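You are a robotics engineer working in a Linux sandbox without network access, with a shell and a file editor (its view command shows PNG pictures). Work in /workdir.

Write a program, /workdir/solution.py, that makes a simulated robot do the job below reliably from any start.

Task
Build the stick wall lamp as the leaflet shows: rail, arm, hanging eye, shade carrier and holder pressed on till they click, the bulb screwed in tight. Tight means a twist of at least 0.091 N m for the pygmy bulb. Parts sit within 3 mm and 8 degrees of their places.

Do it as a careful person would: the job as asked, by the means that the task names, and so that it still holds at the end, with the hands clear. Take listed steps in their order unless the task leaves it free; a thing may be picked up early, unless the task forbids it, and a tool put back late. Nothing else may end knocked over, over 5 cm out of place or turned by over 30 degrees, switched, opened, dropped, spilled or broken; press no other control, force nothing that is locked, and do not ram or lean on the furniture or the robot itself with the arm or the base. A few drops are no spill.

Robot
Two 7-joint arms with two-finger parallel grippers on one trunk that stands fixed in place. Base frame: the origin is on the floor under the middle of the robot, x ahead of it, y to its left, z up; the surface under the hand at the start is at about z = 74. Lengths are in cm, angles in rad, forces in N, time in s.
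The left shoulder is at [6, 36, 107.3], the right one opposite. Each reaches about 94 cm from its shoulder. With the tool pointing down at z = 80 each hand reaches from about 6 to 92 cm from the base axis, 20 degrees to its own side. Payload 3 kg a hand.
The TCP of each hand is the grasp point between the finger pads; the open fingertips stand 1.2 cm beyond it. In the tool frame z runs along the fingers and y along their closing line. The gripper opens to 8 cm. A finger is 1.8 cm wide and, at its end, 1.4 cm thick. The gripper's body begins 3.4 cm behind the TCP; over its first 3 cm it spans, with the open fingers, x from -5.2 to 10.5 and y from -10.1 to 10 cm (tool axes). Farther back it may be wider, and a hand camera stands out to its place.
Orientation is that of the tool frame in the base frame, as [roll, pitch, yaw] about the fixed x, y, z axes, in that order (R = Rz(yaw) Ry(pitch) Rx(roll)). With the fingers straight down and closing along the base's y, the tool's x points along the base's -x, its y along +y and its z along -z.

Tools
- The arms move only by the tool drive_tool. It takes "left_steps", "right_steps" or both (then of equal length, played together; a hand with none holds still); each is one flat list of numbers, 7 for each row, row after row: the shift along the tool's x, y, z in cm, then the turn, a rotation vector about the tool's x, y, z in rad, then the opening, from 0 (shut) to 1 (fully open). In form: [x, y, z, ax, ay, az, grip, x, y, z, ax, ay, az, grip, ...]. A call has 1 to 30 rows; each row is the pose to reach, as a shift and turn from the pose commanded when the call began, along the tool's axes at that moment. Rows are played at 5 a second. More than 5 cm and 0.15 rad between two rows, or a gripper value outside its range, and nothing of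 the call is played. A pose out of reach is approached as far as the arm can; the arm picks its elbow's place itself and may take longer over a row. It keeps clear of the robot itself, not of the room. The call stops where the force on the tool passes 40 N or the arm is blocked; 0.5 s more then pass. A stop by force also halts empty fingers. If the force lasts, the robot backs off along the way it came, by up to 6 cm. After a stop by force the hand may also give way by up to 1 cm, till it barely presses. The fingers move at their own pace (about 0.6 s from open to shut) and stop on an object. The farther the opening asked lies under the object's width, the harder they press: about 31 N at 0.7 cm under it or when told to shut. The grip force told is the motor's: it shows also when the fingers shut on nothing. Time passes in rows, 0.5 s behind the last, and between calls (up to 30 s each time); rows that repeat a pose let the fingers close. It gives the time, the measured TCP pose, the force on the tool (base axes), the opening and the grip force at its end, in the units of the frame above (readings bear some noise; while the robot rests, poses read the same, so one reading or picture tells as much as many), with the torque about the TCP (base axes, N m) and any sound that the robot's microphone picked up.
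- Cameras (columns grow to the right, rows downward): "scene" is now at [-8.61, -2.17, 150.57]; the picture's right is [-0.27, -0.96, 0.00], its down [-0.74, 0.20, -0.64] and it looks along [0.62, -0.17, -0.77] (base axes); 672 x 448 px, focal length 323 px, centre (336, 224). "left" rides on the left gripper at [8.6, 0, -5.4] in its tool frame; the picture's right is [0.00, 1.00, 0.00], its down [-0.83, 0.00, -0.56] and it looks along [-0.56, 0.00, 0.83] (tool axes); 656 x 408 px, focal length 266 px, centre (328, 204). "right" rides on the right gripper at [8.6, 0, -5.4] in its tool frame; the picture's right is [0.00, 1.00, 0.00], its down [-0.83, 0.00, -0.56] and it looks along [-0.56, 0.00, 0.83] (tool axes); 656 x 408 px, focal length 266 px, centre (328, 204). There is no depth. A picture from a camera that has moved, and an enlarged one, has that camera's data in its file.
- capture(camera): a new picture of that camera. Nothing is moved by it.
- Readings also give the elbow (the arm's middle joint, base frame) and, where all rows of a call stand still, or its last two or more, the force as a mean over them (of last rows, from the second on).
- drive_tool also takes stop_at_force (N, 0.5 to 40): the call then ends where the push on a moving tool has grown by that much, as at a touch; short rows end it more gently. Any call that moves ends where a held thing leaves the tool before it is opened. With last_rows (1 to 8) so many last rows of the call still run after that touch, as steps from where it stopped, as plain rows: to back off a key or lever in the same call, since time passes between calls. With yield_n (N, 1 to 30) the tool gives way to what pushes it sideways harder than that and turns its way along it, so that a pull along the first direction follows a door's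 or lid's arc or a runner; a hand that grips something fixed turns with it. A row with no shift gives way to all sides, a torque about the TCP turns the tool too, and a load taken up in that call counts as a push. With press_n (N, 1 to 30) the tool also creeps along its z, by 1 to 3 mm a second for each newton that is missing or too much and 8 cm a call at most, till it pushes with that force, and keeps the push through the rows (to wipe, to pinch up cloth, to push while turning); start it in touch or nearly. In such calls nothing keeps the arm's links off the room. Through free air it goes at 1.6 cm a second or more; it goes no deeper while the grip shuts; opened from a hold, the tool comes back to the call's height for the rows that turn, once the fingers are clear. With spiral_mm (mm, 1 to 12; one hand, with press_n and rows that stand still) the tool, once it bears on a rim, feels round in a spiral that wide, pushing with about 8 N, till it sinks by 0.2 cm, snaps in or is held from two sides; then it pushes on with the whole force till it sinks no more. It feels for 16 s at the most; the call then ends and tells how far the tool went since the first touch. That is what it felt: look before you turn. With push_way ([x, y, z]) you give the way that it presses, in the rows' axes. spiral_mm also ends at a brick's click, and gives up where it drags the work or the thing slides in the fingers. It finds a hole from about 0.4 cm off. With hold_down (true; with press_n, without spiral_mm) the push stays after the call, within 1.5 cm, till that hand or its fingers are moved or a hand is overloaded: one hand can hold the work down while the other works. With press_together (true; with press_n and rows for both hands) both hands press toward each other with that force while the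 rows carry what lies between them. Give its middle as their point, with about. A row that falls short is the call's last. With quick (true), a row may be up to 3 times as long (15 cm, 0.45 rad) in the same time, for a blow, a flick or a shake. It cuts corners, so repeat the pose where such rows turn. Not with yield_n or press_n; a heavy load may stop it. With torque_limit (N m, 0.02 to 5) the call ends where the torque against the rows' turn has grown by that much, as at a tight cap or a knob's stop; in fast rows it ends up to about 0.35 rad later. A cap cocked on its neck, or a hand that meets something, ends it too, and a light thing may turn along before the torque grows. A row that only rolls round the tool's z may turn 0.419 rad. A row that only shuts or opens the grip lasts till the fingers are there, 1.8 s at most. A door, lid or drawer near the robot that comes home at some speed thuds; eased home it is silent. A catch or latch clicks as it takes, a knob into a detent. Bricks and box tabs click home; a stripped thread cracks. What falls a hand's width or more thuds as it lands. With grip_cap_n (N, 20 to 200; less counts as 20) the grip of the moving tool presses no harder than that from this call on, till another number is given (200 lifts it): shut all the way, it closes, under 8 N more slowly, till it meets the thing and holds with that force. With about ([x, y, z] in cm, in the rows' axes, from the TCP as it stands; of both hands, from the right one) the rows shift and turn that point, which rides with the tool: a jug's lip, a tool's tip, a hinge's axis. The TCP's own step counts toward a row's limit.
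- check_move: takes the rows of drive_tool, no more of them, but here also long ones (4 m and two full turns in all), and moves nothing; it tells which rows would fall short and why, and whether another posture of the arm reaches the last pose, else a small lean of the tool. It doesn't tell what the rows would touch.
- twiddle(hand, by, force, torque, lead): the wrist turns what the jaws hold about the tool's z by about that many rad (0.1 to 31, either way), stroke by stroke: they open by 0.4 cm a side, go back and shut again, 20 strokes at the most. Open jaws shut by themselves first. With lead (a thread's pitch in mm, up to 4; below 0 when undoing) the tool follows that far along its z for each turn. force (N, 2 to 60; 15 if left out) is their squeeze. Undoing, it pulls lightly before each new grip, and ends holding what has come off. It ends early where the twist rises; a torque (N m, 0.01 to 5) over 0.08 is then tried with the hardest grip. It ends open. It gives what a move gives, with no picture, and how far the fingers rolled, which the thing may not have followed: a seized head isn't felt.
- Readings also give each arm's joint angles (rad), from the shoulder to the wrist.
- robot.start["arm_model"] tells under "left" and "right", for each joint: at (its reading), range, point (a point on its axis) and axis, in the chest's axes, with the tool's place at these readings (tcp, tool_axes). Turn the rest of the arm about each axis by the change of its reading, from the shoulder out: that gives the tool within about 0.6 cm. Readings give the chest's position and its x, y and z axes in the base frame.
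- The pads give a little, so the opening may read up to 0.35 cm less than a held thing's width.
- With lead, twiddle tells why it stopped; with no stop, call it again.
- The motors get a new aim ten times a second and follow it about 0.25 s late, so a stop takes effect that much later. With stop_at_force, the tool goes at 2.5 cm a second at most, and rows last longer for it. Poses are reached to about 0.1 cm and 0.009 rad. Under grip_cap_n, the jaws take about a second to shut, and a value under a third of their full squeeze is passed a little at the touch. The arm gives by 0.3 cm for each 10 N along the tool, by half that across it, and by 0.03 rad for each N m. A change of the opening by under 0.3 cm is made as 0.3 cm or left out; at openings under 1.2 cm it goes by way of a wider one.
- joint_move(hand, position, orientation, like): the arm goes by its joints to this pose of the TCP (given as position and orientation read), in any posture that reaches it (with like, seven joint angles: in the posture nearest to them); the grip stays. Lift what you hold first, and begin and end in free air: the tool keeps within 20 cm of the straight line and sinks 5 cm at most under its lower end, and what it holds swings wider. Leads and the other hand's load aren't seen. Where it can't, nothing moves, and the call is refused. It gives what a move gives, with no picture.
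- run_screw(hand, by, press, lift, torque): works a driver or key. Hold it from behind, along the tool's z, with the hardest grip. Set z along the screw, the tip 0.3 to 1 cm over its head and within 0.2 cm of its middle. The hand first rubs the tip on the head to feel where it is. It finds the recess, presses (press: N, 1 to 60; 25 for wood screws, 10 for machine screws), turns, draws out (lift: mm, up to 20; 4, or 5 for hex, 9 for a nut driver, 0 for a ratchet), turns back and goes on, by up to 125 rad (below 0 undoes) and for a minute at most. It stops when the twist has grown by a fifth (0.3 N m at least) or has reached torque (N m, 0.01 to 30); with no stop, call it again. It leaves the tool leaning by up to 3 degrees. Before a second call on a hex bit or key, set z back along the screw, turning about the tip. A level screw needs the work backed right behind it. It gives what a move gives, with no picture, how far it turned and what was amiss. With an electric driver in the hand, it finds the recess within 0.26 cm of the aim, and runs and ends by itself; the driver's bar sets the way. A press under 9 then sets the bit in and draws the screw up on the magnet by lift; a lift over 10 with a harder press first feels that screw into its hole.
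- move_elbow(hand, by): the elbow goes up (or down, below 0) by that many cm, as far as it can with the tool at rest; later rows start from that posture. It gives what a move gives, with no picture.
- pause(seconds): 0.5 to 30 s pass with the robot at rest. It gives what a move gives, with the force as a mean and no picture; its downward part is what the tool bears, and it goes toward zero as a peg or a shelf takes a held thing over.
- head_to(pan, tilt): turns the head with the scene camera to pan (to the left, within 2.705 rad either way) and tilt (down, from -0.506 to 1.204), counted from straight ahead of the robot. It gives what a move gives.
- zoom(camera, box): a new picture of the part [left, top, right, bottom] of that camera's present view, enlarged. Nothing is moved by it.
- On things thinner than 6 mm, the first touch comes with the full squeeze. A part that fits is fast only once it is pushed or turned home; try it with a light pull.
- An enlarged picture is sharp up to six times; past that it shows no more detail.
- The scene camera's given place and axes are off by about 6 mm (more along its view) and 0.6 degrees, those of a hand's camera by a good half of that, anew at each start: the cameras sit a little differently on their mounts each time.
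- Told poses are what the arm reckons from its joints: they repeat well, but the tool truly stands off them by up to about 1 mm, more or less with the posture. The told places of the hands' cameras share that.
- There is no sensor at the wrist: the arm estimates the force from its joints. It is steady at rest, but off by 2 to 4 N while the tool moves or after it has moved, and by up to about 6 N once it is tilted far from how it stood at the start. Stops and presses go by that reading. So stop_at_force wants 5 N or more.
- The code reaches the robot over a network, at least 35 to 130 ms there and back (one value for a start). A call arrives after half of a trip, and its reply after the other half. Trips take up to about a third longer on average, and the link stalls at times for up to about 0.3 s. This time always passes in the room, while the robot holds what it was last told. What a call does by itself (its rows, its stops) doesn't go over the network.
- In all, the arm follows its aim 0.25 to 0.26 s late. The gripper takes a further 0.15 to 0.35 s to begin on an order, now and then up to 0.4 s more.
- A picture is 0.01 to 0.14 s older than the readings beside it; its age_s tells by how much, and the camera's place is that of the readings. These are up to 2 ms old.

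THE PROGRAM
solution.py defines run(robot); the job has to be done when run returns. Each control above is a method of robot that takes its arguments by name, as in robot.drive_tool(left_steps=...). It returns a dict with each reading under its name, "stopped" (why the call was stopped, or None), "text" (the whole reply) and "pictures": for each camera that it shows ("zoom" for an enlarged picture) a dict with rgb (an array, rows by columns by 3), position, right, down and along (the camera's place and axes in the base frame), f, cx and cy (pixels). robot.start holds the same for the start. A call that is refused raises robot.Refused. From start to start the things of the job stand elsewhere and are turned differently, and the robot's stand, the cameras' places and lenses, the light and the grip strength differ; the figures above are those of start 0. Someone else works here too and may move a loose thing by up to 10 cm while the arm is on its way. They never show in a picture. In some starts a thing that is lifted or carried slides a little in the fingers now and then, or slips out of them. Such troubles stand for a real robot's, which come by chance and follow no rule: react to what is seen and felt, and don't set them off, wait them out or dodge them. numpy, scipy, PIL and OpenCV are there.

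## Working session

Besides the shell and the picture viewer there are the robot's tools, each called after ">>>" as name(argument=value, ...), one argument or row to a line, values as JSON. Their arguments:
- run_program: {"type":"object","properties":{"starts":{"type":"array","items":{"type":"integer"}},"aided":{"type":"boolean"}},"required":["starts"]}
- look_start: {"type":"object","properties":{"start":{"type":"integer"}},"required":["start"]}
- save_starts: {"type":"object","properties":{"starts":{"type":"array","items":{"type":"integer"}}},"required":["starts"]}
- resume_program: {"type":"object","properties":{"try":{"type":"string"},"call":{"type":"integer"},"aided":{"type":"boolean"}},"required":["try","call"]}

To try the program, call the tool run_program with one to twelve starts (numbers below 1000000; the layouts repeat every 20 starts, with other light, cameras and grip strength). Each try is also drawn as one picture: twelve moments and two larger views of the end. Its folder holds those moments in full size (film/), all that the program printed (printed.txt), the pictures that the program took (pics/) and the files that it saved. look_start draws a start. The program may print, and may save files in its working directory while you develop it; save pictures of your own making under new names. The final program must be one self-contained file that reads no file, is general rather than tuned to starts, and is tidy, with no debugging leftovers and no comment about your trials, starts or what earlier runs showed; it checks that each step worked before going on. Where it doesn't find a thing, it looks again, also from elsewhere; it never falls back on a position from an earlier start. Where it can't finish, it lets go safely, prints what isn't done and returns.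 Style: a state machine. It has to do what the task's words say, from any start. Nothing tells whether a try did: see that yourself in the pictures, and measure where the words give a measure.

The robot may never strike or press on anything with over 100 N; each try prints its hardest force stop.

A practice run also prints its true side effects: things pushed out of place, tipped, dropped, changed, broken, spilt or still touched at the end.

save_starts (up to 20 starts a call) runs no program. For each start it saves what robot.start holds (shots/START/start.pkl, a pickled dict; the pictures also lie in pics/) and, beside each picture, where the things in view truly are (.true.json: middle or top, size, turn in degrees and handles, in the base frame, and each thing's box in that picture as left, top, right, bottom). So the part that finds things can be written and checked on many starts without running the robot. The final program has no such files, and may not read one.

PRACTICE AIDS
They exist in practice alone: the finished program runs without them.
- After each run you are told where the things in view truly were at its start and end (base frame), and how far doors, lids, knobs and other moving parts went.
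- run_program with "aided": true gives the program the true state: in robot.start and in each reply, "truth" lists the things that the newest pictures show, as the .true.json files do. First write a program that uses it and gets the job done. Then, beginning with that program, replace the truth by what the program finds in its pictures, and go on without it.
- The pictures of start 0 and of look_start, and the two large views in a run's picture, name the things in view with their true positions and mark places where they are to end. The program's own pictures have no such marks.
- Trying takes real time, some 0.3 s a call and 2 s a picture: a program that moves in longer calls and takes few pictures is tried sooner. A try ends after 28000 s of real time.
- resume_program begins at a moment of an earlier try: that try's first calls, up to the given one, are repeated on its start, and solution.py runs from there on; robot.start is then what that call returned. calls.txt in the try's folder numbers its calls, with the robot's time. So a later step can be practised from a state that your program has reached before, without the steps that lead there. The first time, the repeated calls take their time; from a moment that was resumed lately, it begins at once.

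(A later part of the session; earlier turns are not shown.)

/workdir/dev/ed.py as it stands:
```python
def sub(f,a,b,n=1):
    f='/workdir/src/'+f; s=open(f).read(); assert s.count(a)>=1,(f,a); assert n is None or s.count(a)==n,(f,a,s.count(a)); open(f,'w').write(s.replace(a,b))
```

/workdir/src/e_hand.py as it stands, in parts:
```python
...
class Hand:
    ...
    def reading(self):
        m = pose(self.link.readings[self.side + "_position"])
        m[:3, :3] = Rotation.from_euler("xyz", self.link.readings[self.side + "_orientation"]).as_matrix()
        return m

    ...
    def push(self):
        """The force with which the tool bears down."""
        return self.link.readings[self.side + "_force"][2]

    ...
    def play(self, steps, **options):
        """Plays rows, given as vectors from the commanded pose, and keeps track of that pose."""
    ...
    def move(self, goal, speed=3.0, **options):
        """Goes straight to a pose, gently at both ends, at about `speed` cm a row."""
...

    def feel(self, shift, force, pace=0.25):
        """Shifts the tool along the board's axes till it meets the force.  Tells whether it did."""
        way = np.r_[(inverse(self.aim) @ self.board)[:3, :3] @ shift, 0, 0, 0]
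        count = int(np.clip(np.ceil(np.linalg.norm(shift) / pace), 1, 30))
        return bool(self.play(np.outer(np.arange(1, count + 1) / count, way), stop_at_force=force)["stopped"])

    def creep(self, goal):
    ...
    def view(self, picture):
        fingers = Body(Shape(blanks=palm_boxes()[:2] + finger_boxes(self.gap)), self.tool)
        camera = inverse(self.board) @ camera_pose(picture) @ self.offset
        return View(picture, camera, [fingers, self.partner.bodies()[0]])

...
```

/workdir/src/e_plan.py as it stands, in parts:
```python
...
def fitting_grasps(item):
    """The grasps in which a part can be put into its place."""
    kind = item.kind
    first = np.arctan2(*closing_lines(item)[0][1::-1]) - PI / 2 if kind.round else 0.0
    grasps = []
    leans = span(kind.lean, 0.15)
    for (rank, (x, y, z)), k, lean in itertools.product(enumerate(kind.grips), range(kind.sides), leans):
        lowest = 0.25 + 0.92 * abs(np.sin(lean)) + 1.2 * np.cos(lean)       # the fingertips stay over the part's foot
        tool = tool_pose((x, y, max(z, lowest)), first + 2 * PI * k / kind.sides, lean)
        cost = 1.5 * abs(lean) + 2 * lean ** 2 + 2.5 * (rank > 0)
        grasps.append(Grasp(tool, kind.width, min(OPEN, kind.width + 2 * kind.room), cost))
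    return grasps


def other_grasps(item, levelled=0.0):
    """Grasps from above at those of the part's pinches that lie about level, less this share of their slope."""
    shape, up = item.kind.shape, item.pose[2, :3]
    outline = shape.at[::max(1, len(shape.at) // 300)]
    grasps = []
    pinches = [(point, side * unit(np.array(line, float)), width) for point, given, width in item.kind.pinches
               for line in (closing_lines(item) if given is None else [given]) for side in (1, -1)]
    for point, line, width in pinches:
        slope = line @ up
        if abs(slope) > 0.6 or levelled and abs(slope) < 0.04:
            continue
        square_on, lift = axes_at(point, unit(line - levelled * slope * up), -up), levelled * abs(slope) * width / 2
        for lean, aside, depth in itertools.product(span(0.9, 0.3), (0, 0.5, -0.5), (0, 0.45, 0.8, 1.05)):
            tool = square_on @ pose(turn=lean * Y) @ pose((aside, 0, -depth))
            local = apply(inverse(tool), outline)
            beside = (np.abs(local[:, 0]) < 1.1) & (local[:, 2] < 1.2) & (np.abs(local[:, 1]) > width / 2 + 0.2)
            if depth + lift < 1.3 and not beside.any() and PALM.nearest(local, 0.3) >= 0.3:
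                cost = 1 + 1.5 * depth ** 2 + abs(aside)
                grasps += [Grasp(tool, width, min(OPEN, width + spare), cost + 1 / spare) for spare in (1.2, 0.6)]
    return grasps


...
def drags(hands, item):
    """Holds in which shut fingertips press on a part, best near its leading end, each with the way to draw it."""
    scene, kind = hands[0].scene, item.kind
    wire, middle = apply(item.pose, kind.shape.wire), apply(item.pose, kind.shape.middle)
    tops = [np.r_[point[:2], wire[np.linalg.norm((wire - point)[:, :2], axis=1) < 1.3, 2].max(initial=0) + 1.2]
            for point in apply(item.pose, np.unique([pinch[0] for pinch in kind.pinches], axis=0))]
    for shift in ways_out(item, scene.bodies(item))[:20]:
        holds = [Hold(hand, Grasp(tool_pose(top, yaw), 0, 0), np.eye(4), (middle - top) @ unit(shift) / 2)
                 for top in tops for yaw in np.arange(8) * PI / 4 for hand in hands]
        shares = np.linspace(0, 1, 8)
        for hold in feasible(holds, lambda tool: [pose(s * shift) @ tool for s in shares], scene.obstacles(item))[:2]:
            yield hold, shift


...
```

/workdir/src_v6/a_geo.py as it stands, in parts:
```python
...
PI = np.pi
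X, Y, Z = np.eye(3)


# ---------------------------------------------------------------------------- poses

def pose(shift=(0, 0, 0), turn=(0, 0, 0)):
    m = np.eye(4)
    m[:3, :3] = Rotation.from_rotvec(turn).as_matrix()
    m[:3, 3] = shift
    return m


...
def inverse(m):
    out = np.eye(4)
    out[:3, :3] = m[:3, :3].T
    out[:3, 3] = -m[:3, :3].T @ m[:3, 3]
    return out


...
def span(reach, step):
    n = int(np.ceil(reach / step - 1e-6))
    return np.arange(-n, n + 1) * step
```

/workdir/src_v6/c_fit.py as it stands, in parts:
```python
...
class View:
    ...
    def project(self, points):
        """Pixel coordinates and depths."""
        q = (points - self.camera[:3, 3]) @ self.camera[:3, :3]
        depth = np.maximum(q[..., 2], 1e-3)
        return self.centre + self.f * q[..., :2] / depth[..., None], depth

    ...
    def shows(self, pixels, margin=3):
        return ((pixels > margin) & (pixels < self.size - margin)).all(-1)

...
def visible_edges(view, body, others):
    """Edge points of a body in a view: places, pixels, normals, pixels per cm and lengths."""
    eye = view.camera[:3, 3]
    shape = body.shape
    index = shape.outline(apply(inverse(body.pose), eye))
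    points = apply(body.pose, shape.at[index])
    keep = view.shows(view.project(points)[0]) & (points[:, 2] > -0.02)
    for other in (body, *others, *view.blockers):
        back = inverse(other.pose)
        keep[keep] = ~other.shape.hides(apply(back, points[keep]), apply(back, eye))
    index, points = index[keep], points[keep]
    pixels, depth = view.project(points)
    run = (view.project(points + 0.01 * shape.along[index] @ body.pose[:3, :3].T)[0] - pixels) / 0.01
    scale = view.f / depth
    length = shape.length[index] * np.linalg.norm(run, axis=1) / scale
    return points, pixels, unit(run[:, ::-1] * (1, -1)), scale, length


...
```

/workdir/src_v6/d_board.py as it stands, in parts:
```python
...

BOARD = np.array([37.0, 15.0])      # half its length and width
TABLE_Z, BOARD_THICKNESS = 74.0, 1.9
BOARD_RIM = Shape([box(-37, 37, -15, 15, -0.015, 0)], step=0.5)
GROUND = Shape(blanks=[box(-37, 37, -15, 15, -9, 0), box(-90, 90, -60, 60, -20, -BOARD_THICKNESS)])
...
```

```bash
cd /workdir && sed -n 340,660p src/f_job.py; cat dev/t45.py; cat dev/x15.py
```

```text
            hand.set_gap(plan.pick.grasp.opening)
            if hand.travel_to_any([backed(tool, 4)], 1.4, insist=True) is not None and hand.reaches(tool):
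                break
        else:
            if not item.stored:
                return self.drag
            raise Trouble(f"there is no way to take the {kind.name}")
        log('plan', describe(plan))
        self.plan, self.worker = plan, hand
        self.missed.append(tool)
        self.link.settle()
        view = hand.look(apply(item.pose, item.body().shape.bounds(0.8)))
        fit = item.fitted([view], 0.5, [Body(scene.lamp, scene.plate)])
        show(kind.name, [view], [fit])
        log('sight', to_vector(inverse(item.pose) @ fit.pose), '%.2f/%.0f' % (fit.support, fit.seen))
        if fit.support < (CLEAR if item.stored else SURE):
            raise Trouble(f"the {kind.name} is not where it was")
        item.pose = plan.pick.at = fit.pose
        return self.pick

    def drag(self):
        """Draws a part that the fingers cannot take to where there is more room, under the shut fingertips."""
        item = self.item
        self.once_more(3, f"the {self.kind.name} cannot be drawn clear")
        for hold, shift in drags(self.hands, item):
            hand = hold.hand
            hand.partner.park()
            hand.set_gap(0)
            if hand.travel_to_any([raised(hold.tool, 2)], 1.2) is not None and hand.reaches(pose(shift) @ hold.tool):
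                break
        else:
            raise Trouble(f"there is no way to take the {self.kind.name}")
        self.worker = hand
        self.scene.remove(item)
        if hand.feel(-2.6 * Z, 7, 0.1):
            log('drag', to_vector(hold.tool), shift, to_vector(hand.tool), self.link.readings[hand.side + '_force'])
            hand.move(pose(shift) @ hand.tool, 0.9, press_n=8)
        log('dragged', to_vector(hand.tool), self.link.readings[hand.side + '_force'])
        self.scene.last_seen = apply(item.pose, self.kind.shape.middle) + (hand.tool - hold.tool)[:3, 3]
        hand.go(raised(hand.tool, 3), 0.5)
        hand.set_gap(OPEN)
        return self.search

    def pick(self):
        """Takes the part and lifts it.  For a flat one the fingertips feel for what it lies on."""
        hold, item = self.plan.pick, self.item
        hand = hold.hand
        tips = apply(hold.tool, fingers_shape(hold.grasp.opening).wire)[:, 2].min()
        over = tips - apply(item.pose, np.vstack(item.kind.shape.corners))[:, 2].min()
        low = not item.stored and over < 0.2
        hand.go(backed(hold.tool, 2.5))
        if hand.creep(raised(hold.tool, 0.35 - over if low else 0)) > 0.25:
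            raise Trouble(f"the fingers met something at the {self.kind.name}")
        if low:
            touched = hand.feel(-0.7 * Z, 7, 0.1)
            hand.move(raised(hand.tool, max(over, 0) + 0.06) if touched else hold.tool)
        log('at', to_vector(inverse(hold.tool) @ hand.tool), low, over)
        self.scene.remove(item)
        self.grip(hand, hold.grasp, item.pose)
        self.missed, self.rounds, self.clicks = [], 0, self.link.clicks
        hand.go(raised(hand.tool, 3.5), 1.0)
        return self.onward()

    def hand_over(self):
        """The other hand takes the part in the grasp in which it can be put in."""
        giver, grasp, meeting = self.worker, self.plan.seat.grasp, self.plan.meeting
        taker = giver.partner
        taker.set_gap(grasp.opening)
        taker.park()
        giver.travel(meeting @ inverse(giver.load.pose), 1.0)
        taker.travel(backed(meeting @ grasp.pose, STAND_OFF), 1.0)
        for back in (5, 2.5):
            views = self.look_at(apply(giver.held, giver.load.shape.bounds(1.0)))
            held = self.fit_load(views, [])
            views[0].play = (0.1, 0.1, 0.1, 0.002, 0.002, 0.002)
            refine(views, [held], (), (0.15, 0.1, 0.06))
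            show('over', views, [held])
            log('hand over', to_vector(inverse(giver.held) @ held.pose), '%.2f/%.0f' % (held.support, held.seen))
            if held.support < SURE:
                raise Trouble(f"the {self.kind.name} was not made out in the fingers")
            giver.load.pose = inverse(giver.tool) @ held.pose
            taker.go(backed(held.pose @ grasp.pose, back), 2.0)
        if taker.creep(held.pose @ grasp.pose) > 0.25:
            raise Trouble(f"the fingers met something at the {self.kind.name}")
        self.grip(taker, grasp, held.pose)
        giver.let_go(0.35)
        giver.go(backed(giver.tool, STAND_OFF), 1.5)
        giver.park()
        return self.carry

    def set_down(self):
        """Lays the part on a free piece of the board, as it lay before."""
        hand = self.worker
        hand.partner.park()
        holds = open_places(hand, self.plan.pick.at)
        if hand.travel_to_any([raised(hold.tool, 2.5) for hold in holds[:20]], 1.0) is None:
            raise Trouble(f"there is no room to set the {self.kind.name} down")
        self.lower(3.5)
        return self.search

    # ---- states: putting it in

    def carry(self):
        """Brings the part over its place, low for as far as the way is free, and down by feel in case it has slid."""
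        hand, kind = self.worker, self.kind
        end = raised(self.seat_pose(), kind.entry + kind.hover)
        goal, region = raised(end, SLIDE), self.scene.fit_region()
        if not self.post(hand.partner, region, [hand.tool, goal, end]):
            hand.partner.park()
        way = (hand.tool - goal)[:3, 3]
        if way[2] < -6 and np.linalg.norm(way[:2]) > 19:
            low = pose(np.r_[16 * unit(way[:2]), way[2]]) @ goal
            if hand.free([hand.tool, low], 1.2) and hand.reaches(low):
                hand.go(low)
        hand.travel(goal, 1.0)
        if hand.partner.parked and not self.post(hand.partner, region, [goal, end]):
            raise Trouble("there is no place for the watching hand")
        hand.feel(-SLIDE * Z, 6, 0.4)
        return self.align

    def align(self):
        """Brings the part square and just over its place, by sight."""
        hand, kind = self.worker, self.kind
        if self.clicked:
            return self.release
        self.once_more(7, f"the {kind.name} does not go in")
        self.measure()
        off = self.offset()
        log('off', off)
        if off[2] > kind.entry + 3:
            hand.go(raised(self.seat_pose(), off[2]), 0.5)
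            hand.feel((kind.entry + 1.0 - off[2]) * Z, 6, 0.5)
            return self.align
        if off[2] < kind.entry:
            hand.go(raised(hand.tool, kind.entry + 0.5 - off[2]), 0.5)
        hand.go(raised(self.seat_pose(), kind.entry + 0.35), 0.5)
        return self.insert if np.abs(off[:2]).max() < 0.3 and np.abs(off[3:]).max() < 0.03 * self.rounds else self.align

    def insert(self):
        """Lowers the part till it is in its place or something stops it twice at the same height."""
        hand, kind = self.worker, self.kind
        height = np.inf
        while height - self.offset()[2] > 0.08 and self.offset()[2] > (0.2 if kind.clicks else 0.06):
            height = self.offset()[2]
            way = (self.seat_pose() - hand.tool)[:3, 3]
            hand.feel(way + 0.2 * unit(way), 6, 0.2)
            log('in', self.offset(), hand.link.readings[hand.side + '_force'], self.link.clicks)
        if self.offset()[2] > (1.2 if kind.clicks or kind is BULB else 0.3):
            return self.align
        return self.press if kind.clicks else self.release

    def press(self):
        """Pushes in short strokes till the part is down and has clicked."""
        hand = self.worker
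        rest, depth = hand.push, self.offset()[2] + 0.45
        for _ in range(8):
            error = (self.seat_pose() - hand.tool)[:2, 3]
            met = hand.feel(np.r_[0.7 * error, -depth], min(36 - hand.push + rest, 30), 0.1)
            log('press', met, self.offset(), hand.link.readings[hand.side + '_force'], self.link.clicks)
            if met or hand.push > 33 or self.clicked and self.offset()[2] < 0.2:
                break
            depth = 0.25
        hand.relax()
        return self.release if self.clicked else self.align

    def release(self):
        """Lets the part go and sees that it stays in its place."""
        hand, kind, region = self.worker, self.kind, self.scene.fit_region()
        step = self.note_placed()
        hand.let_go()
        hand.go(backed(hand.tool, 3.5), 1.0)
        if kind is BRACE:
            return self.review
        off, = self.inspect(self.look_at(region), [step])
        if self.link.clicks < self.clicks if kind.clicks else off is None or np.linalg.norm(off[:2]) > 0.3:
            self.undo(step)
        return self.next_task()

    def steady(self):
        """The right hand goes over the bulb; the left takes the holder, so that no other joint bears the twist."""
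        scene, (hand, self.worker) = self.scene, self.hands
        barrel = apply(scene.plate, STEPS[BULB_STEP][1])
        hand.park()
        self.worker.set_gap(BULB.width + 1.6)
        self.worker.travel(tool_pose(barrel + BULB.grips[0] + 4 * Z, PI), 1.0)
        hand.set_gap(6)
        obstacles = scene.obstacles()
        goals = [tool_pose(barrel, aside, -PI / 2) for aside in (0.0, 0.3, -0.15, 0.45)]
        before = hand.travel_to_any(backed(goal, 16) for goal in goals if hand.strain([goal])[0] < np.inf and all(
            clearance(hand.shape, backed(goal, back), obstacles, 1) > 0.2 for back in (0, 2, 4, 8, 12)))
        if before is None:
            raise Trouble("the holder cannot be reached from the side")
        hand.go(backed(before, -12))
        self.link.settle()
        lamp = scene.fit_lamp([hand.look(barrel + square(4, -8.5, 2.5))], 0.3, barrel)
        shift, across = apply(lamp.pose, STEPS[BULB_STEP][1]) - barrel, before[:3, 1]
        log('steady', yaw_of(before), 'shift', shift, lamp.support)
        if lamp.support < SURE:
            raise Trouble("the lamp is not where it was")
        if hand.creep(pose(across * (across @ shift)) @ backed(before, -16)) > 0.25:
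            raise Trouble("the fingers met something at the holder")
        hand.set_gap(HOLDER.width + 0.7)
        hand.set_gap(0)
        if abs(hand.gap - HOLDER.width) > 0.3:
            raise Trouble("the fingers did not close on the holder")
        return self.tighten

    def tighten(self):
        """Screws the bulb in till the twist rises twice.  If that comes too early, it is backed off and begun anew."""
        hand, holding, scene = self.worker, self.worker.partner, self.scene
        barrel, clicks = apply(scene.plate, STEPS[BULB_STEP][1]), self.link.clicks
        self.link.settle()
        lamp = scene.fit_lamp([hand.look(barrel + square(4, -4, 6))], 0.3, barrel)
        log('axis', apply(lamp.pose, STEPS[BULB_STEP][1]) - barrel, lamp.support)
        if lamp.support > SURE:
            barrel[:2] = apply(lamp.pose, STEPS[BULB_STEP][1])[:2]
        grasp = tool_pose(barrel + BULB.grips[0], PI)
        hand.go(raised(grasp, 3.5))
        if hand.creep(grasp) > 0.25:
            raise Trouble("the fingers met something at the bulb")
        hand.set_gap(0, BULB.squeeze)
        if abs(hand.gap - BULB.width) > 0.3:
            self.undo(BULB_STEP)
        stops = [self.twist(by) for by in (20, 3)]
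        self.tight = all(stops) and self.screwed > 0.7 * BULB_TURN
        if all(stops) and not self.tight:
            self.twist(-self.screwed - 0.5)
        hand.set_gap(BULB.width + 1.6)
        hand.go(raised(hand.tool, 4), 1.0)
        holding.feel(-0.25 * Z, 5, 0.05)
        if self.link.clicks < clicks:
            holding.feel(-1.2 * Z, 28, 0.1)
            holding.relax()
        holding.let_go(0.3)
        holding.set_gap(6)
        holding.go(backed(holding.tool, 16), 1.5)
        if not self.tight:
            raise Trouble("the bulb is not tight")
        scene.note(BULB_STEP, raised(scene.placed[BULB_STEP], -BULB_TURN / (2 * PI) * BULB_PITCH / 10))
        log('tight', self.screwed, self.link.clicks - clicks)
        holding.park()
        return self.approach

    def review(self):
        """Sees that the braces stand upright in their slots.  If they seem not to, it first looks again."""
        scene = self.scene
        hand = self.worker = self.hands[int(scene.plate[0, 0] < 0)]
        steps = [step for step in scene.placed if STEPS[step][0] is BRACE]
        region = apply(scene.plate, box(-10, -2, -3, 3, 0, 8))
        if not scene.undone and not self.post(hand.partner, region):
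            hand.partner.park()
        if not self.post(hand, region):
            hand.partner.park()
            if not self.post(hand, region):
                raise Trouble("there is no place from which to see the braces")
        leaning = False
        for step, off in zip(steps, self.inspect(self.look_at(region), steps)):
            if off is None or np.linalg.norm(off[:3]) > 0.3 or off[3] * np.sign(STEPS[step][1][1]) > 0.07:
                self.rounds += 1
                return self.review if self.rounds == 1 else self.undo(step)
            leaning |= abs(off[3]) > 0.05
        return self.straighten if leaning else self.next_task() if scene.undone else self.finish

    def straighten(self):
        """Brings the fingers together about the braces, which tips one that leans outward back upright."""
        hand, scene = self.worker, self.scene
        self.once_more(3, "the braces do not stay upright")
        holds = [Hold(hand, Grasp(backed(tool_pose((x, 0, z), yaw, pitch), 0.9), 2.9, 5.0, -z), scene.plate)
                 for x, z in ((-4.9, 5.4), (-5.4, 4.7), (-6.4, 3.4)) for yaw in (0, PI) for pitch in span(1.4, 0.1)]
        holds = feasible(holds, lambda tool: [backed(tool, back) for back in (0, 2, 4, 7)], scene.obstacles())
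        hand.set_gap(5.0)
        before = hand.travel_to_any([backed(hold.tool, 7) for hold in holds[:20]], 1.2)
        if before is None or hand.creep(backed(before, -7)) > 0.3:
            raise Trouble("the braces cannot be reached")
        log('straighten', to_vector(inverse(scene.plate) @ hand.tool))
        for gap in (3.8, 3.3, 2.9, 3.3, 5.0):
            hand.set_gap(gap)
        hand.go(before, 1.5)
        return self.review

    # ---- states: the end

    def finish(self):
        for hand in self.hands:
            hand.park()
        print("The lamp is built.")

    def give_up(self):
        """Puts down what is held, takes the hands clear and tells what is left."""
        def attempt(action, *arguments):
            try:
                action(*arguments)
            except SETBACKS as trouble:
                print(f"Setback: {trouble}")

        if self.scene.plate is not None:
            for hand in self.hands:
                attempt(self.withdraw, hand)
            if self.worker.load:
                attempt(self.set_down)
            if self.worker.load:
                attempt(self.lower, self.worker.tool[2, 3] + BOARD_THICKNESS)
            for hand in self.hands:
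                attempt(hand.park)
        left = [STEPS[step][0].name for step in self.scene.undone] or ["the last check of the braces"]
        print("Not done: " + ", ".join(left))


def run(robot):
    Job(robot).run()
exec(open('/workdir/dev/fl.py').read())
import re
fs=sorted(glob.glob('runs/062_start83/d*_hunt.pkl'),key=lambda f:int(re.search(r'/d(\d+)',f).group(1)))
fs=[f for f in fs if int(re.search(r'/d(\d+)',f).group(1))>511]
print(fs[:3])
V=views_of(fs[0])
sts=[f for f in glob.glob('runs/062_start83/st_*_7_hunt.pkl')]
job=state(sorted(sts,key=lambda f:int(re.search(r'st_(\d+)',f).group(1)))[0])
put([v.rgb.astype(np.uint8) for v in V],'a.png',2)
ov=overlaps; cnt=[]
def overlaps(b,o):
    r=ov(b,o); cnt.append((r,to_vector(b.pose).round(1).tolist(),round(GROUND.nearest(apply(b.pose, b.shape.wire), 0.1),2))); return r
fit=find_fallen(V,BULB,np.array([43.6,-10.4,-1.9]),3.0,job.scene.bodies())
print(fit); 
for c in cnt[:12]+cnt[-16:]: print(c)

# ---- practice only: lets chosen parts fall once, to exercise the recovery
DROPS = 3; SEED = 11
_play0 = Hand.play
_D = {}
def _play(self, steps, **o):
    if 'rng' not in _D:
        _D['rng'] = np.random.default_rng(int(abs(self.mount[:3, 3].sum() + self.board[:3, 3].sum()) * 1e4) + SEED)
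        _D['todo'] = set(map(int, _D['rng'].choice(9, DROPS, replace=False))) if isinstance(DROPS, int) else set(DROPS)
        print('DROPS', [STEPS[k][0].name for k in sorted(_D['todo'])])
    rng = _D['rng']
    if self.load and _STATE[0] == 'carry' and self.scene.undone[0] in _D['todo']:
        at = inverse(self.board) @ self.aim @ from_vector(steps[-1]) @ self.load.pose
        last = np.linalg.norm((at - self.scene.home)[:2, 3]) < 1
        if last or rng.random() < 0.5:
            _D['todo'].discard(self.scene.undone[0])
            _play0(self, steps[:1 + int(rng.random() * 0.8 * len(steps))], **o)
            self.scene.last_seen, self.load = self.held[:3, 3], None
            self.set_gap(self.gap + 0.8); self.link.settle()
            print('FORCED', self.scene.kind.name, self.scene.last_seen, 'call', _CALLS[0])
            raise Trouble('dropped on purpose')
    return _play0(self, steps, **o)
Hand.play = _play
_plans0 = plans
_seen = set()
def plans(hands, item):
    step = hands[0].scene.undone[0]
    if not item.stored and step not in _seen:
        _seen.add(step)
        lev = picks(hands, item, other_grasps(item, 0.5) + other_grasps(item, 1.0))[:12]
        if lev and item.kind in (BRACE, RAIL, EYE, ARM):
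            print('TEST levelled', len(lev)); yield from map(Plan, lev)
        elif next(drags(hands, item), None):
            print('TEST drag'); return
        else: print('TEST no drag found')
    yield from _plans0(hands, item)
```

```bash
cd /workdir && cp -r src src_v7 && cat dev/t44.py dev/ed.py dev/fl.py dev/build.py dev/final.py; ls runs | tail -20
```

```text
exec(open('/workdir/dev/fl.py').read())
exec(_d[_d.index('def describe'):_d.index('def _overlay')])
np.set_printoptions(precision=2,suppress=True,linewidth=200)
for f in ['runs/055_start218/st_223_1_approach.pkl','runs/051_start73/st_710_8_drag.pkl']:
    job=state(f); scene=job.scene
    item=[i for i in scene.items if not i.stored][0]
    t=time.time()
    for p in list(plans(job.hands,item))[:5]: print(describe(p), to_vector(p.pick.tool))
    print(time.time()-t); t=time.time()
    print(apply(item.pose,item.kind.shape.middle),np.array(ways_out(item,scene.bodies(item))[:8]).tolist())
    for h,s in itertools.islice(drags(job.hands,item),4): print(h.hand.side,h.tool[:3,3],h.hand.swing(h.tool),h.cost,s)
    print(time.time()-t)
def sub(f,a,b,n=1):
    f='/workdir/src/'+f; s=open(f).read(); assert s.count(a)>=1,(f,a); assert n is None or s.count(a)==n,(f,a,s.count(a)); open(f,'w').write(s.replace(a,b))
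exec(open('/workdir/dev/tl.py').read())
_d=open('/workdir/dev/dbg.py').read()
import pickle
exec(_d[_d.index('_KINDS ='):_d.index('_TRUE =')])
def log(*a): print(*a)
def views_of(f):
    return [View(d,d['C'],[Body(Shape(*s),p) for s,p in d['bl']]) for d in pickle.load(open(f,'rb'))]
def meta(run):
    _U.seen={}
    return _U(open(glob.glob(run+'/meta.pkl')[0],'rb')).load()
def show(*a): pass
def dump(*a): pass
def picture_of(*a): pass
class _L:
    def __init__(s,st): s.readings=st
def state(f,s=None):
    import re
    s=int(re.search(r'start(\d+)',f).group(1)) if s is None else s
    st=pickle.load(open('/workdir/shots/%d/start.pkl'%(s%20),'rb')); l=_L(st)
    H=[Hand(l,x,None) for x in ('left','right')]; H[0].partner,H[1].partner=H[1],H[0]
    _U.seen={}; _U.hands=H
    d=_U(open(f,'rb')).load(); job=Job.__new__(Job); job.__dict__.update(d['job']); job.hands=H; job.link=l
    for h,v in zip(H,d['hands']):
        h.__dict__.update(v); h.scene=job.scene
        st[h.side+'_position']=h.aim[:3,3]; st[h.side+'_orientation']=Rotation.from_matrix(h.aim[:3,:3]).as_euler('xyz'); st[h.side+'_finger_gap']=max(h.opening,job.plan.pick.grasp.width if h.load else 0)
    return job

def replay(f):
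    """A job whose link serves the pictures that the run took after this state."""
    import re,json,os
    from PIL import Image
    job=state(f); run=os.path.dirname(f); n=int(re.search(r'st_(\d+)_',f).group(1))
    calls=[l.split() for l in open(run+'/calls.txt') if l[0].isdigit()]
    shots=[int(c[0]) for c in calls if c[-1] in('zoom','capture')]
    files=sorted(glob.glob(run+'/pics/*.png'),key=lambda p:int(os.path.basename(p).split('_')[0]))
    files=[p for p in files if not os.path.basename(p).startswith('000')]
    if len(files)!=len(shots): raise KeyError((len(files),len(shots)))
    todo=[p for c,p in zip(shots,files) if c>n]
    def pic(p): return dict(json.load(open(p[:-3]+'json')),rgb=np.array(Image.open(p).convert('RGB')))
    def look_at(points):
        P=[pic(todo.pop(0)) for _ in range(2)]; H=(job.worker,job.worker.partner)
        for h,p in zip(H,P):
            t=camera_pose(p)@inverse(h.mount); st=job.link.readings
            st[h.side+'_position']=t[:3,3]; st[h.side+'_orientation']=Rotation.from_matrix(t[:3,:3]).as_euler('xyz')
        return tuple(h.view(p) for h,p in zip(H,P))
    job.look_at=look_at
    return job

def pic_of(run,n):
    import json
    from PIL import Image
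    p=glob.glob('/workdir/runs/%s/pics/%03d_*.png'%(run,n))[0]
    return dict(json.load(open(p[:-3]+'json')),rgb=np.array(Image.open(p).convert('RGB')))
def serve(job,run,*ns):
    """look_at gives these pictures of another run."""
    def look_at(points):
        P=[pic_of(run,n) for n in ns]; H=(job.worker,job.worker.partner)
        for h,p in zip(H,P):
            t=camera_pose(p)@inverse(h.mount); st=job.link.readings
            st[h.side+'_position']=t[:3,3]; st[h.side+'_orientation']=Rotation.from_matrix(t[:3,:3]).as_euler('xyz')
        return tuple(h.view(p) for h,p in zip(H,P))
    job.look_at=look_at; look_at(None)

def survey_of(run):
    """A job that has done its survey on the pictures of a run."""
    import re,os
    s=int(re.search(r'start(\d+)',run).group(1))
    st=pickle.load(open('/workdir/shots/%d/start.pkl'%(s%20),'rb'))
    names=sorted(os.path.basename(p) for p in glob.glob('/workdir/runs/%s/pics/*.png'%run))
    Q={c:[int(n[:3]) for n in names if c in n and n[:3]!='000' and n[3]=='_'] for c in ('scene','left','right')}
    class R:
        start=st
        class Refused(Exception): pass
        def capture(self,camera): return {'pictures':{camera:pic_of(run,Q[camera].pop(0))}}
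    job=Job(R())
    for h in job.hands:
        def look(*a,h=h):
            t=camera_pose(pic_of(run,Q[h.side][0]))@inverse(h.mount); r=job.link.readings
            r[h.side+'_position']=t[:3,3]; r[h.side+'_orientation']=Rotation.from_matrix(t[:3,:3]).as_euler('xyz'); return True
        def park(h=h):
            t=h.board@h.parking; r=job.link.readings
            r[h.side+'_position']=t[:3,3]; r[h.side+'_orientation']=Rotation.from_matrix(t[:3,:3]).as_euler('xyz')
        h.look_down_on=look; h.park=park
    job.survey(); return job
import os,sys,glob,base64,zlib
src='\n\n\n'.join(open(f).read().strip('\n') for f in sorted(glob.glob('/workdir/src/[a-z]_*.py')))
dbg=open('/workdir/dev/dbg.py').read()
for a in sys.argv[1:]:
    if a.endswith('.pkl'): dbg=dbg.replace('RESUME = None','RESUME = %r'%base64.b64encode(zlib.compress(open(a,'rb').read()))).replace('START = None','START = %r'%base64.b64encode(open(os.path.dirname(a)+'/start_info.pkl','rb').read()))
    elif a.endswith('.py'): dbg+=open(a).read()
open('/workdir/solution.py','w').write(src+dbg)
import glob,re
src='\n\n\n'.join(open(f).read().strip('\n') for f in sorted(glob.glob('/workdir/src/[a-z]_*.py')))+'\n'
src=''.join(l for l in src.splitlines(True) if not re.match(r'\s*(log|show|dump|picture_of)\(',l))
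compile(src,'solution.py','exec')
open('/workdir/solution.py','w').write(src)
print(len(src.splitlines()),'lines; longest',max(map(len,src.splitlines())))
053_start216
053_start217
053_start218
053_start219
054_start218
055_start218
056_start218
057_start218
058_start218
059_start218
060_start218
061_start218
062_start81
062_start83
062_start84
062_start87
062_start90
062_start92
062_start94
062_start97
```

```bash
cd /workdir && python3 - <<'E'
exec(open('dev/ed.py').read())
sub('d_board.py','''BOARD = np.array([37.0, 15.0])      # half its length and width
TABLE_Z, BOARD_THICKNESS = 74.0, 1.9
''','')
sub('a_geo.py','''X, Y, Z = np.eye(3)
''','''X, Y, Z = np.eye(3)
BOARD = np.array([37.0, 15.0])      # half its length and width
TABLE_Z, BOARD_THICKNESS = 74.0, 1.9
''')
sub('c_fit.py','''    keep = view.shows(view.project(points)[0]) & (points[:, 2] > -0.02)
''','''    ground = -BOARD_THICKNESS * (np.abs(points[:, :2]) > BOARD).any(1)
    keep = view.shows(view.project(points)[0]) & (points[:, 2] > ground - 0.02)
''')
E
(time python3 dev/t45.py) 2>&1 | head -20; python3 dev/t44.py
```

```text
['runs/062_start83/d580_hunt.pkl', 'runs/062_start83/d602_hunt.pkl', 'runs/062_start83/d623_hunt.pkl']
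Body(shape=<__main__.Shape object at 0x7f7e6edd8210>, pose=array([[  0.239,   0.171,  -0.956,  44.538],
       [  0.302,   0.922,   0.241, -10.894],
       [  0.923,  -0.346,   0.169,  -1.231],
       [  0.   ,   0.   ,   0.   ,   1.   ]]), play=(1, 1, 1, 0.3, 0.3, 0.3), axes=None, support=np.float64(0.4980996213458362), seen=np.float64(80.97467218321646))
(np.False_, [44.4, -10.7, -1.5, -0.3, -1.3, 0.1], np.float64(-0.15))
(np.False_, [44.4, -11.1, -1.4, -0.1, -1.4, -0.3], np.float64(-0.03))
(np.True_, [44.6, -10.8, -2.2, -0.3, -1.1, 0.1], np.float64(-0.7))
(np.True_, [44.8, -10.8, -2.0, 0.1, -1.2, -0.5], np.float64(-0.48))
(np.True_, [44.5, -11.2, -1.7, 0.1, -1.5, -0.8], np.float64(-0.51))
(False, [44.3, -11.8, -0.1, -0.7, -1.5, -0.0], 0.1)
(np.True_, [44.5, -10.1, -2.5, -0.3, -1.1, 0.3], np.float64(-1.01))
(np.False_, [44.5, -10.8, -1.5, -0.4, -1.4, 0.4], np.float64(-0.26))
(np.False_, [44.5, -10.6, -1.5, -0.3, -1.3, 0.5], np.float64(-0.1))
(np.True_, [44.0, -10.7, -2.9, 0.0, -0.1, -0.8], np.float64(-1.01))
(np.True_, [44.0, -10.7, -3.1, -0.0, -0.1, 0.0], np.float64(-1.26))
(np.True_, [44.4, -10.7, -3.1, -0.1, -0.2, 0.6], np.float64(-1.22))
(np.True_, [42.8, -9.4, -2.4, 0.7, 0.2, -2.7], np.float64(-0.66))
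(np.True_, [42.8, -9.4, -2.4, -0.7, -0.4, 2.9], np.float64(-0.66))
(np.True_, [42.8, -9.4, -2.7, 0.5, -0.2, -1.4], np.float64(-0.91))
left c4.1 lean 0.10 sw -0.74 w 4.95 at [ 0.1 -1.   0.3] -> None  [-11.95   6.13   1.76  -2.31   2.02  -0.1 ]
left c4.4 lean 0.10 sw 2.41 w 4.95 at [ 0.1 -1.   0.3] -> None  [-11.95   6.13   1.76   2.02   2.32   0.11]
left c4.6 lean 0.32 sw -0.74 w 4.95 at [ 0.1 -1.1  0.2] -> None  [-11.94   5.96   1.86   2.24  -1.98   0.44]
left c4.6 lean 0.10 sw -0.74 w 4.95 at [ 0.1 -1.  -0.2] -> None  [-11.88   5.63   1.76  -2.31   2.02  -0.1 ]
left c4.6 lean 0.10 sw 2.41 w 4.95 at [ 0.1 -1.  -0.2] -> None  [-11.88   5.63   1.76   2.02   2.32   0.11]
0.963531494140625
[-12.14   8.83   0.32] [[0.0, 3.0, 0.0], [1.5, 3.0, 0.0], [-1.5, -1.5, 0.0], [-1.5, -3.0, 0.0], [-3.0, -3.0, 0.0]]
left [-10.22   9.09   2.35] -0.5999999999999996 1.0672803981354138 [0. 3. 0.]
right [-10.22   9.09   2.35] -0.6000000000000005 1.0704828384963978 [0. 3. 0.]
left [-10.22   9.09   2.35] -0.5999999999999996 0.6526780080454371 [1.5 3.  0. ]
right [-10.22   9.09   2.35] -0.6000000000000005 0.655880448406421 [1.5 3.  0. ]
0.8042938709259033
0.8966400623321533
[13.74 18.16  0.93] [[20.260999558670825, 0.11343191018967536, -0.0]]
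right [17.63 18.19  4.95] -0.6000000000000005 -1.441297514648373 [20.26  0.11 -0.  ]
right [13.73 18.16  4.96] -0.6000000000000005 0.5121682712585707 [20.26  0.11 -0.  ]
0.06538224220275879
```

```bash
cd /workdir && python3 - <<'E'
exec(open('dev/ed.py').read())
sub('e_hand.py','''    def feel(self, shift, force, pace=0.25):
        """Shifts the tool along the board's axes till it meets the force.  Tells whether it did."""
        way = np.r_[(inverse(self.aim) @ self.board)[:3, :3] @ shift, 0, 0, 0]
        count = int(np.clip(np.ceil(np.linalg.norm(shift) / pace), 1, 30))
        return bool(self.play(np.outer(np.arange(1, count + 1) / count, way), stop_at_force=force)["stopped"])
''','''    def along(self, shift, shares):
        """The rows for these shares of a shift along the board's axes."""
        return np.outer(shares, np.r_[(inverse(self.aim) @ self.board)[:3, :3] @ shift, 0, 0, 0])

    def feel(self, shift, force, pace=0.25):
        """Shifts the tool till it meets the force.  Tells whether it did."""
        count = int(np.clip(np.ceil(np.linalg.norm(shift) / pace), 1, 30))
        return bool(self.play(self.along(shift, np.arange(1, count + 1) / count), stop_at_force=force)["stopped"])

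    def draw(self, shift, force):
        """Builds up a push on what the tool touches, and shifts it under that push."""
        self.play(self.along(shift, np.linspace(-0.25, 1, 30).clip(0)), press_n=force)
        self.aim = self.reading()
''')
sub('f_job.py','''        if hand.feel(-2.6 * Z, 7, 0.1):''','''        if hand.feel(-3.2 * Z, 7, 0.1):''')
sub('f_job.py','''            hand.move(pose(shift) @ hand.tool, 0.9, press_n=8)
''','''            hand.draw(shift, 8)
''')
sub('e_plan.py','''axis=1) < 1.3, 2].max(initial=0) + 1.2]''','''axis=1) < 2.5, 2].max(initial=0) + 1.2]''')
sub('e_plan.py','''    grasps = []
    pinches = [''','''    grasps, leans = [], span(0.3 if levelled else 0.9, 0.3)
    pinches = [''')
sub('e_plan.py','''itertools.product(span(0.9, 0.3), (0, 0.5, -0.5)''','''itertools.product(leans, (0, 0.5, -0.5)''')
E
python3 dev/t44.py; ls runs/062_start83/st_* | sed 's/.*st_//' | sort -n | tr '\n' ' '; grep -n "TEST\|FORCED" runs/062_*/printed.txt; cat dev/pl.sh dev/brief.sh
```

```text
left c4.1 lean 0.10 sw -0.74 w 4.95 at [ 0.1 -1.   0.3] -> None  [-11.95   6.13   1.76  -2.31   2.02  -0.1 ]
left c4.4 lean 0.10 sw 2.41 w 4.95 at [ 0.1 -1.   0.3] -> None  [-11.95   6.13   1.76   2.02   2.32   0.11]
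left c4.6 lean 0.32 sw -0.74 w 4.95 at [ 0.1 -1.1  0.2] -> None  [-11.94   5.96   1.86   2.24  -1.98   0.44]
left c4.6 lean 0.10 sw -0.74 w 4.95 at [ 0.1 -1.  -0.2] -> None  [-11.88   5.63   1.76  -2.31   2.02  -0.1 ]
left c4.6 lean 0.10 sw 2.41 w 4.95 at [ 0.1 -1.  -0.2] -> None  [-11.88   5.63   1.76   2.02   2.32   0.11]
0.6810028553009033
[-12.14   8.83   0.32] [[0.0, 3.0, 0.0], [1.5, 3.0, 0.0], [-1.5, -1.5, 0.0], [-1.5, -3.0, 0.0], [-3.0, -3.0, 0.0]]
left [-10.22   9.09   2.52] -0.5999999999999996 0.925351872172157 [0. 3. 0.]
right [-10.22   9.09   2.52] -0.6000000000000005 0.9285116712785142 [0. 3. 0.]
left [-10.22   9.09   2.52] -0.5999999999999996 0.5107494820821802 [1.5 3.  0. ]
right [-10.22   9.09   2.52] -0.6000000000000005 0.5139092811885374 [1.5 3.  0. ]
0.663447380065918
0.6666476726531982
[13.74 18.16  0.93] [[20.260999558670825, 0.11343191018967536, -0.0]]
right [17.63 18.19  4.95] -0.6000000000000005 -1.4413105429036337 [20.26  0.11 -0.  ]
right [13.73 18.16  4.97] -0.6000000000000005 0.5121551561802893 [20.26  0.11 -0.  ]
0.05928325653076172
000_0_survey.pkl 044_0_approach.pkl 054_0_pick.pkl 058_0_carry.pkl 062_0_align.pkl 066_0_insert.pkl 067_0_press.pkl 072_0_release.pkl 077_1_approach.pkl 087_1_pick.pkl 091_1_carry.pkl 096_1_recover.pkl 097_1_search.pkl 142_1_approach.pkl 142_1_hunt.pkl 186_1_approach.pkl 186_1_drag.pkl 197_1_search.pkl 239_1_approach.pkl 239_1_hunt.pkl 283_1_approach.pkl 293_1_pick.pkl 297_1_carry.pkl 303_1_align.pkl 307_1_insert.pkl 308_1_release.pkl 310_2_review.pkl 316_2_approach.pkl 325_2_pick.pkl 329_2_carry.pkl 334_2_align.pkl 338_2_insert.pkl 339_2_release.pkl 341_3_review.pkl 347_3_approach.pkl 357_3_pick.pkl 361_3_carry.pkl 366_3_align.pkl 370_3_insert.pkl 371_3_press.pkl 373_3_release.pkl 378_4_approach.pkl 389_4_pick.pkl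 393_4_carry.pkl 400_4_align.pkl 404_4_align.pkl 408_4_insert.pkl 410_4_press.pkl 413_4_release.pkl 418_5_approach.pkl 428_5_pick.pkl 432_5_carry.pkl 439_5_align.pkl 443_5_insert.pkl 447_5_press.pkl 450_5_release.pkl 455_6_approach.pkl 466_6_pick.pkl 470_6_carry.pkl 477_6_align.pkl 481_6_insert.pkl 483_6_press.pkl 485_6_release.pkl 490_7_approach.pkl 501_7_pick.pkl 505_7_carry.pkl 511_7_recover.pkl 512_7_search.pkl 559_7_approach.pkl 559_7_hunt.pkl 652_7_recover.pkl 653_7_search.pkl 705_7_approach.pkl 705_7_hunt.pkl 798_7_recover.pkl 799_7_search.pkl 847_7_approach.pkl 847_7_hunt.pkl 941_7_recover.pkl 942_7_search.pkl 994_7_approach.pkl 994_7_hunt.pkl 1096_7_recover.pkl 1097_7_search.pkl 1144_7_approach.pkl 1144_7_hunt.pkl 1216_7_recover.pkl 1217_7_search.pkl 1269_7_approach.pkl 1269_7_hunt.pkl 1370_7_recover.pkl 1371_7_search.pkl 1418_7_approach.pkl 1418_7_hunt.pkl 1520_7_recover.pkl 1521_7_search.pkl 1568_7_approach.pkl 1568_7_hunt.pkl 1671_7_recover.pkl 1672_7_search.pkl 1719_7_approach.pkl 1719_7_hunt.pkl 1821_7_recover.pkl 1822_7_search.pkl 1869_7_approach.pkl 1869_7_hunt.pkl 1971_7_recover.pkl 1972_7_search.pkl 2019_7_approach.pkl 2019_7_hunt.pkl 2120_7_recover.pkl 2121_7_search.pkl 2168_7_approach.pkl 2168_7_hunt.pkl 2283_7_give_up.pkl runs/062_start81/printed.txt:40:FORCED brace [-18.527   7.605   4.21 ] call 95
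runs/062_start81/printed.txt:57:TEST drag
runs/062_start81/printed.txt:109:FORCED hanging eye [-28.604  -4.048   4.483] call 400
runs/062_start81/printed.txt:123:TEST drag
runs/062_start81/printed.txt:188:FORCED bulb [29.497 -7.429 10.02 ] call 745
runs/062_start81/printed.txt:206:TEST drag
runs/062_start83/printed.txt:42:FORCED brace [-18.461   7.447   4.204] call 96
runs/062_start83/printed.txt:59:TEST drag
runs/062_start83/printed.txt:153:FORCED bulb [29.374 -7.365 20.28 ] call 511
runs/062_start84/printed.txt:28:FORCED rail [-19.176  -7.815   4.334] call 64
runs/062_start84/printed.txt:46:TEST drag
runs/062_start84/printed.txt:106:FORCED brace [-16.711   6.764   4.236] call 444
runs/062_start84/printed.txt:123:TEST levelled 12
runs/062_start84/printed.txt:255:FORCED bulb [ 3.535 -0.159 20.328] call 928
runs/062_start84/printed.txt:266:TEST no drag found
runs/062_start87/printed.txt:42:FORCED brace [-9.803  4.575  4.119] call 97
runs/062_start87/printed.txt:59:TEST drag
runs/062_start87/printed.txt:161:FORCED bulb [-0.55   1.326 20.231] call 546
runs/062_start87/printed.txt:293:TEST no drag found
runs/062_start90/printed.txt:84:FORCED shade carrier [14.877 -5.908  3.492] call 227
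runs/062_start90/printed.txt:97:TEST drag
runs/062_start90/printed.txt:129:FORCED holder [15.637  4.088  3.594] call 469
runs/062_start90/printed.txt:141:TEST drag
runs/062_start90/printed.txt:172:FORCED bulb [29.442 -7.595 19.498] call 781
runs/062_start90/printed.txt:183:TEST drag
runs/062_start92/printed.txt:86:FORCED shade carrier [14.905 -5.728  3.566] call 228
runs/062_start92/printed.txt:99:TEST drag
runs/062_start92/printed.txt:144:FORCED bulb [19.638 -4.637 20.272] call 573
runs/062_start92/printed.txt:155:TEST drag
runs/062_start92/printed.txt:197:FORCED shade [26.286  5.188  3.492] call 960
runs/062_start92/printed.txt:207:TEST drag
runs/062_start94/printed.txt:42:FORCED brace [-14.675   6.236   4.193] call 98
runs/062_start94/printed.txt:59:TEST drag
runs/062_start94/printed.txt:89:FORCED brace [-18.351   0.53    4.27 ] call 338
runs/062_start94/printed.txt:105:TEST drag
runs/062_start94/printed.txt:191:FORCED bulb [26.216 -6.678  3.526] call 736
runs/062_start94/printed.txt:202:TEST drag
runs/062_start97/printed.txt:28:FORCED rail [-17.727  -6.952   4.305] call 63
runs/062_start97/printed.txt:46:TEST drag
runs/062_start97/printed.txt:95:FORCED brace [-18.569   7.484   4.206] call 361
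runs/062_start97/printed.txt:112:TEST drag
runs/062_start97/printed.txt:197:FORCED shade carrier [ 7.65  -2.878 15.47 ] call 728
runs/062_start97/printed.txt:210:TEST drag
#!/bin/bash
# the log of the newest run (or the given one), without the routine lines
d=${1:-$(ls -d /workdir/runs/* | tail -1)}
grep -v '^-----\|check row\|^calib\|^   [a-z ]* 0\.[0-9]*/' $d/printed.txt | cut -c1-200 | head -${2:-70}
#!/bin/bash
# brief.sh RUNPREFIX [extra pattern]
for r in /workdir/runs/$1*; do echo "## $(basename $r)"; grep -v '^ *$' $r/printed.txt | grep "Setback\|Not done\|built\|Error\|pop\|FORCED\|DROPS\|  spot\|closer\|^unwind\|${2:-zzzz}" | grep -v "on purpose" | cut -c1-${W:-170} | uniq -c | cut -c6-; done
```

```bash
cd /workdir && cat dev/x13.py; python3 dev/build.py runs/062_start83/st_186_1_drag.pkl dev/x13.py
```

```text
_rel0 = Job.release
def _rel(self):
    _rel0(self); print('STOP after release'); return None
Job.release = _rel
```

>>> resume_program(
  try="062_start83",
  call=186,
  aided=true,
)

```text
start 83: the program ran to its end; ended at 521 s after 124 calls; force stops 0; side effects: none; picture: runs/063_start83/film.png
truly, at the start (base frame, cm): slatted back plate middle [51.6, -8.2, 76.6], turned -94.0 degrees; triangle brace middle [51.4, 10.3, 79.1], turned -94.0 degrees; triangle brace middle [58.4, 9.9, 79.1], turned -94.0 degrees; drum shade middle [53.2, -37.9, 81.6], turned -94.0 degrees; notched rail middle [42.5, 12.9, 77.2], turned -94.0 degrees; forked arm middle [57.6, 20.5, 81.8], turned -94.0 degrees; hanging eye middle [47.2, 23.4, 76.5], turned -94.0 degrees; shade carrier middle [40.9, -26.5, 77.2], turned -94.0 degrees; ribbed bulb holder middle [52.9, -27.3, 78.1], turned -94.0 degrees; pygmy bulb middle [40.2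, -37.0, 79.1], turned -94.0 degrees; green craft board middle [49.6, -8.1, 76.1], turned -94.0 degrees; stick wall lamp leaflet middle [82.9, -1.2, 87.3], turned -77.0 degrees
truly, at the end (base frame, cm): slatted back plate middle [51.6, -8.2, 76.6], turned -94.0 degrees; triangle brace middle [51.4, 10.3, 79.1], turned -94.0 degrees; triangle brace middle [53.2, -2.3, 79.7], turned -94.0 degrees; notched rail middle [51.7, -6.9, 77.0], turned -94.0 degrees; forked arm middle [57.6, 20.5, 81.8], turned -94.0 degrees; hanging eye middle [47.2, 23.4, 76.5], turned -94.0 degrees; shade carrier middle [40.9, -26.5, 77.2], turned -94.0 degrees; ribbed bulb holder middle [52.9, -27.3, 78.1], turned -94.0 degrees; pygmy bulb middle [40.2, -37.0, 79.1], turned -94.0 degrees; green craft board middle [49.6, -8.1, 76.1], turned -94.0 degrees; stick wall lamp leaflet middle [82.9, -1.2, 87.3], turned -77.0 degrees
.003  0.     0.    -0.086]
   holder 0.62/228 [ 0.002 -0.002  0.004  0.     0.    -0.005]
   arm 0.53/275 [-0.001 -0.004 -0.001  0.     0.     0.001]
   shade 0.49/979 [-0.004  0.01  -0.005  0.     0.    -0.004]
===== brace 385.7
hunt brace [-18.441  11.918   0.554] [[-17.2, 10.4, 0.0], [-15.2, 14.0, 0.0], [-13.2, 9.2, 0.0], [-20.8, 8.4, 0.0], [-0.4, 3.2, 0.6]]
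  spot [-17.2  10.4   0. ] 4 (array([-18.463,   7.532,  -0.054,  -0.003,   0.001,  -0.003]), '0.71/92')
  closer [-18.454   7.532  -0.058  -0.002   0.001  -0.003] 0.75/181
===== brace 480.4
plan left c0.4 lean 0.15 sw 0.97 w 0.35 at [1.6 0.  6. ] -> left c0.4 lean 0.15 sw 0.97 w 0.35 at [1.6 0.  6. ] 
sight [ 0.042 -0.009  0.001 -0.    -0.     0.001] 0.92/19
at [ 0.037 -0.031  0.052 -0.002  0.     0.003] False 4.67167070721119
gap 0.34 for 0.35
measure: slid [-0.008 -0.024 -0.036 -0.002 -0.002  0.002] sup 0.74/39 lamp [ 0.038  1.995 -0.    -0.    -0.     0.005] sup 0.72/189
off [-0.004 -0.051  1.651  0.     0.001 -0.004]
in [ 0.043  0.062 -0.032  0.    -0.001 -0.004] [-0.8, 0.0, 5.6] 1
STOP after release
--------------------------------------------------------------------------------------------------------------------------------------------------------------------------------------------------------------------------------------------------------------------------------------------------------------------------------------------------------------------------------------------------------------------------------------------------------------------------------------------------------------------------------------------------------------------------------------------------------------------------------------------------------------------------------------------------------------------------------------------------------------------------------------------------------------------------------------------------------------------------------------------------------------------------------------------------------------------------------------------------------------------------------------------------------------------------------------------------------------------------------------------------------------------------------------------------------------------------------------------------------------------------------------------------------------------------------------------------------------------------------------------------------------------------------------------------------
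real time 187 cpu 64
```

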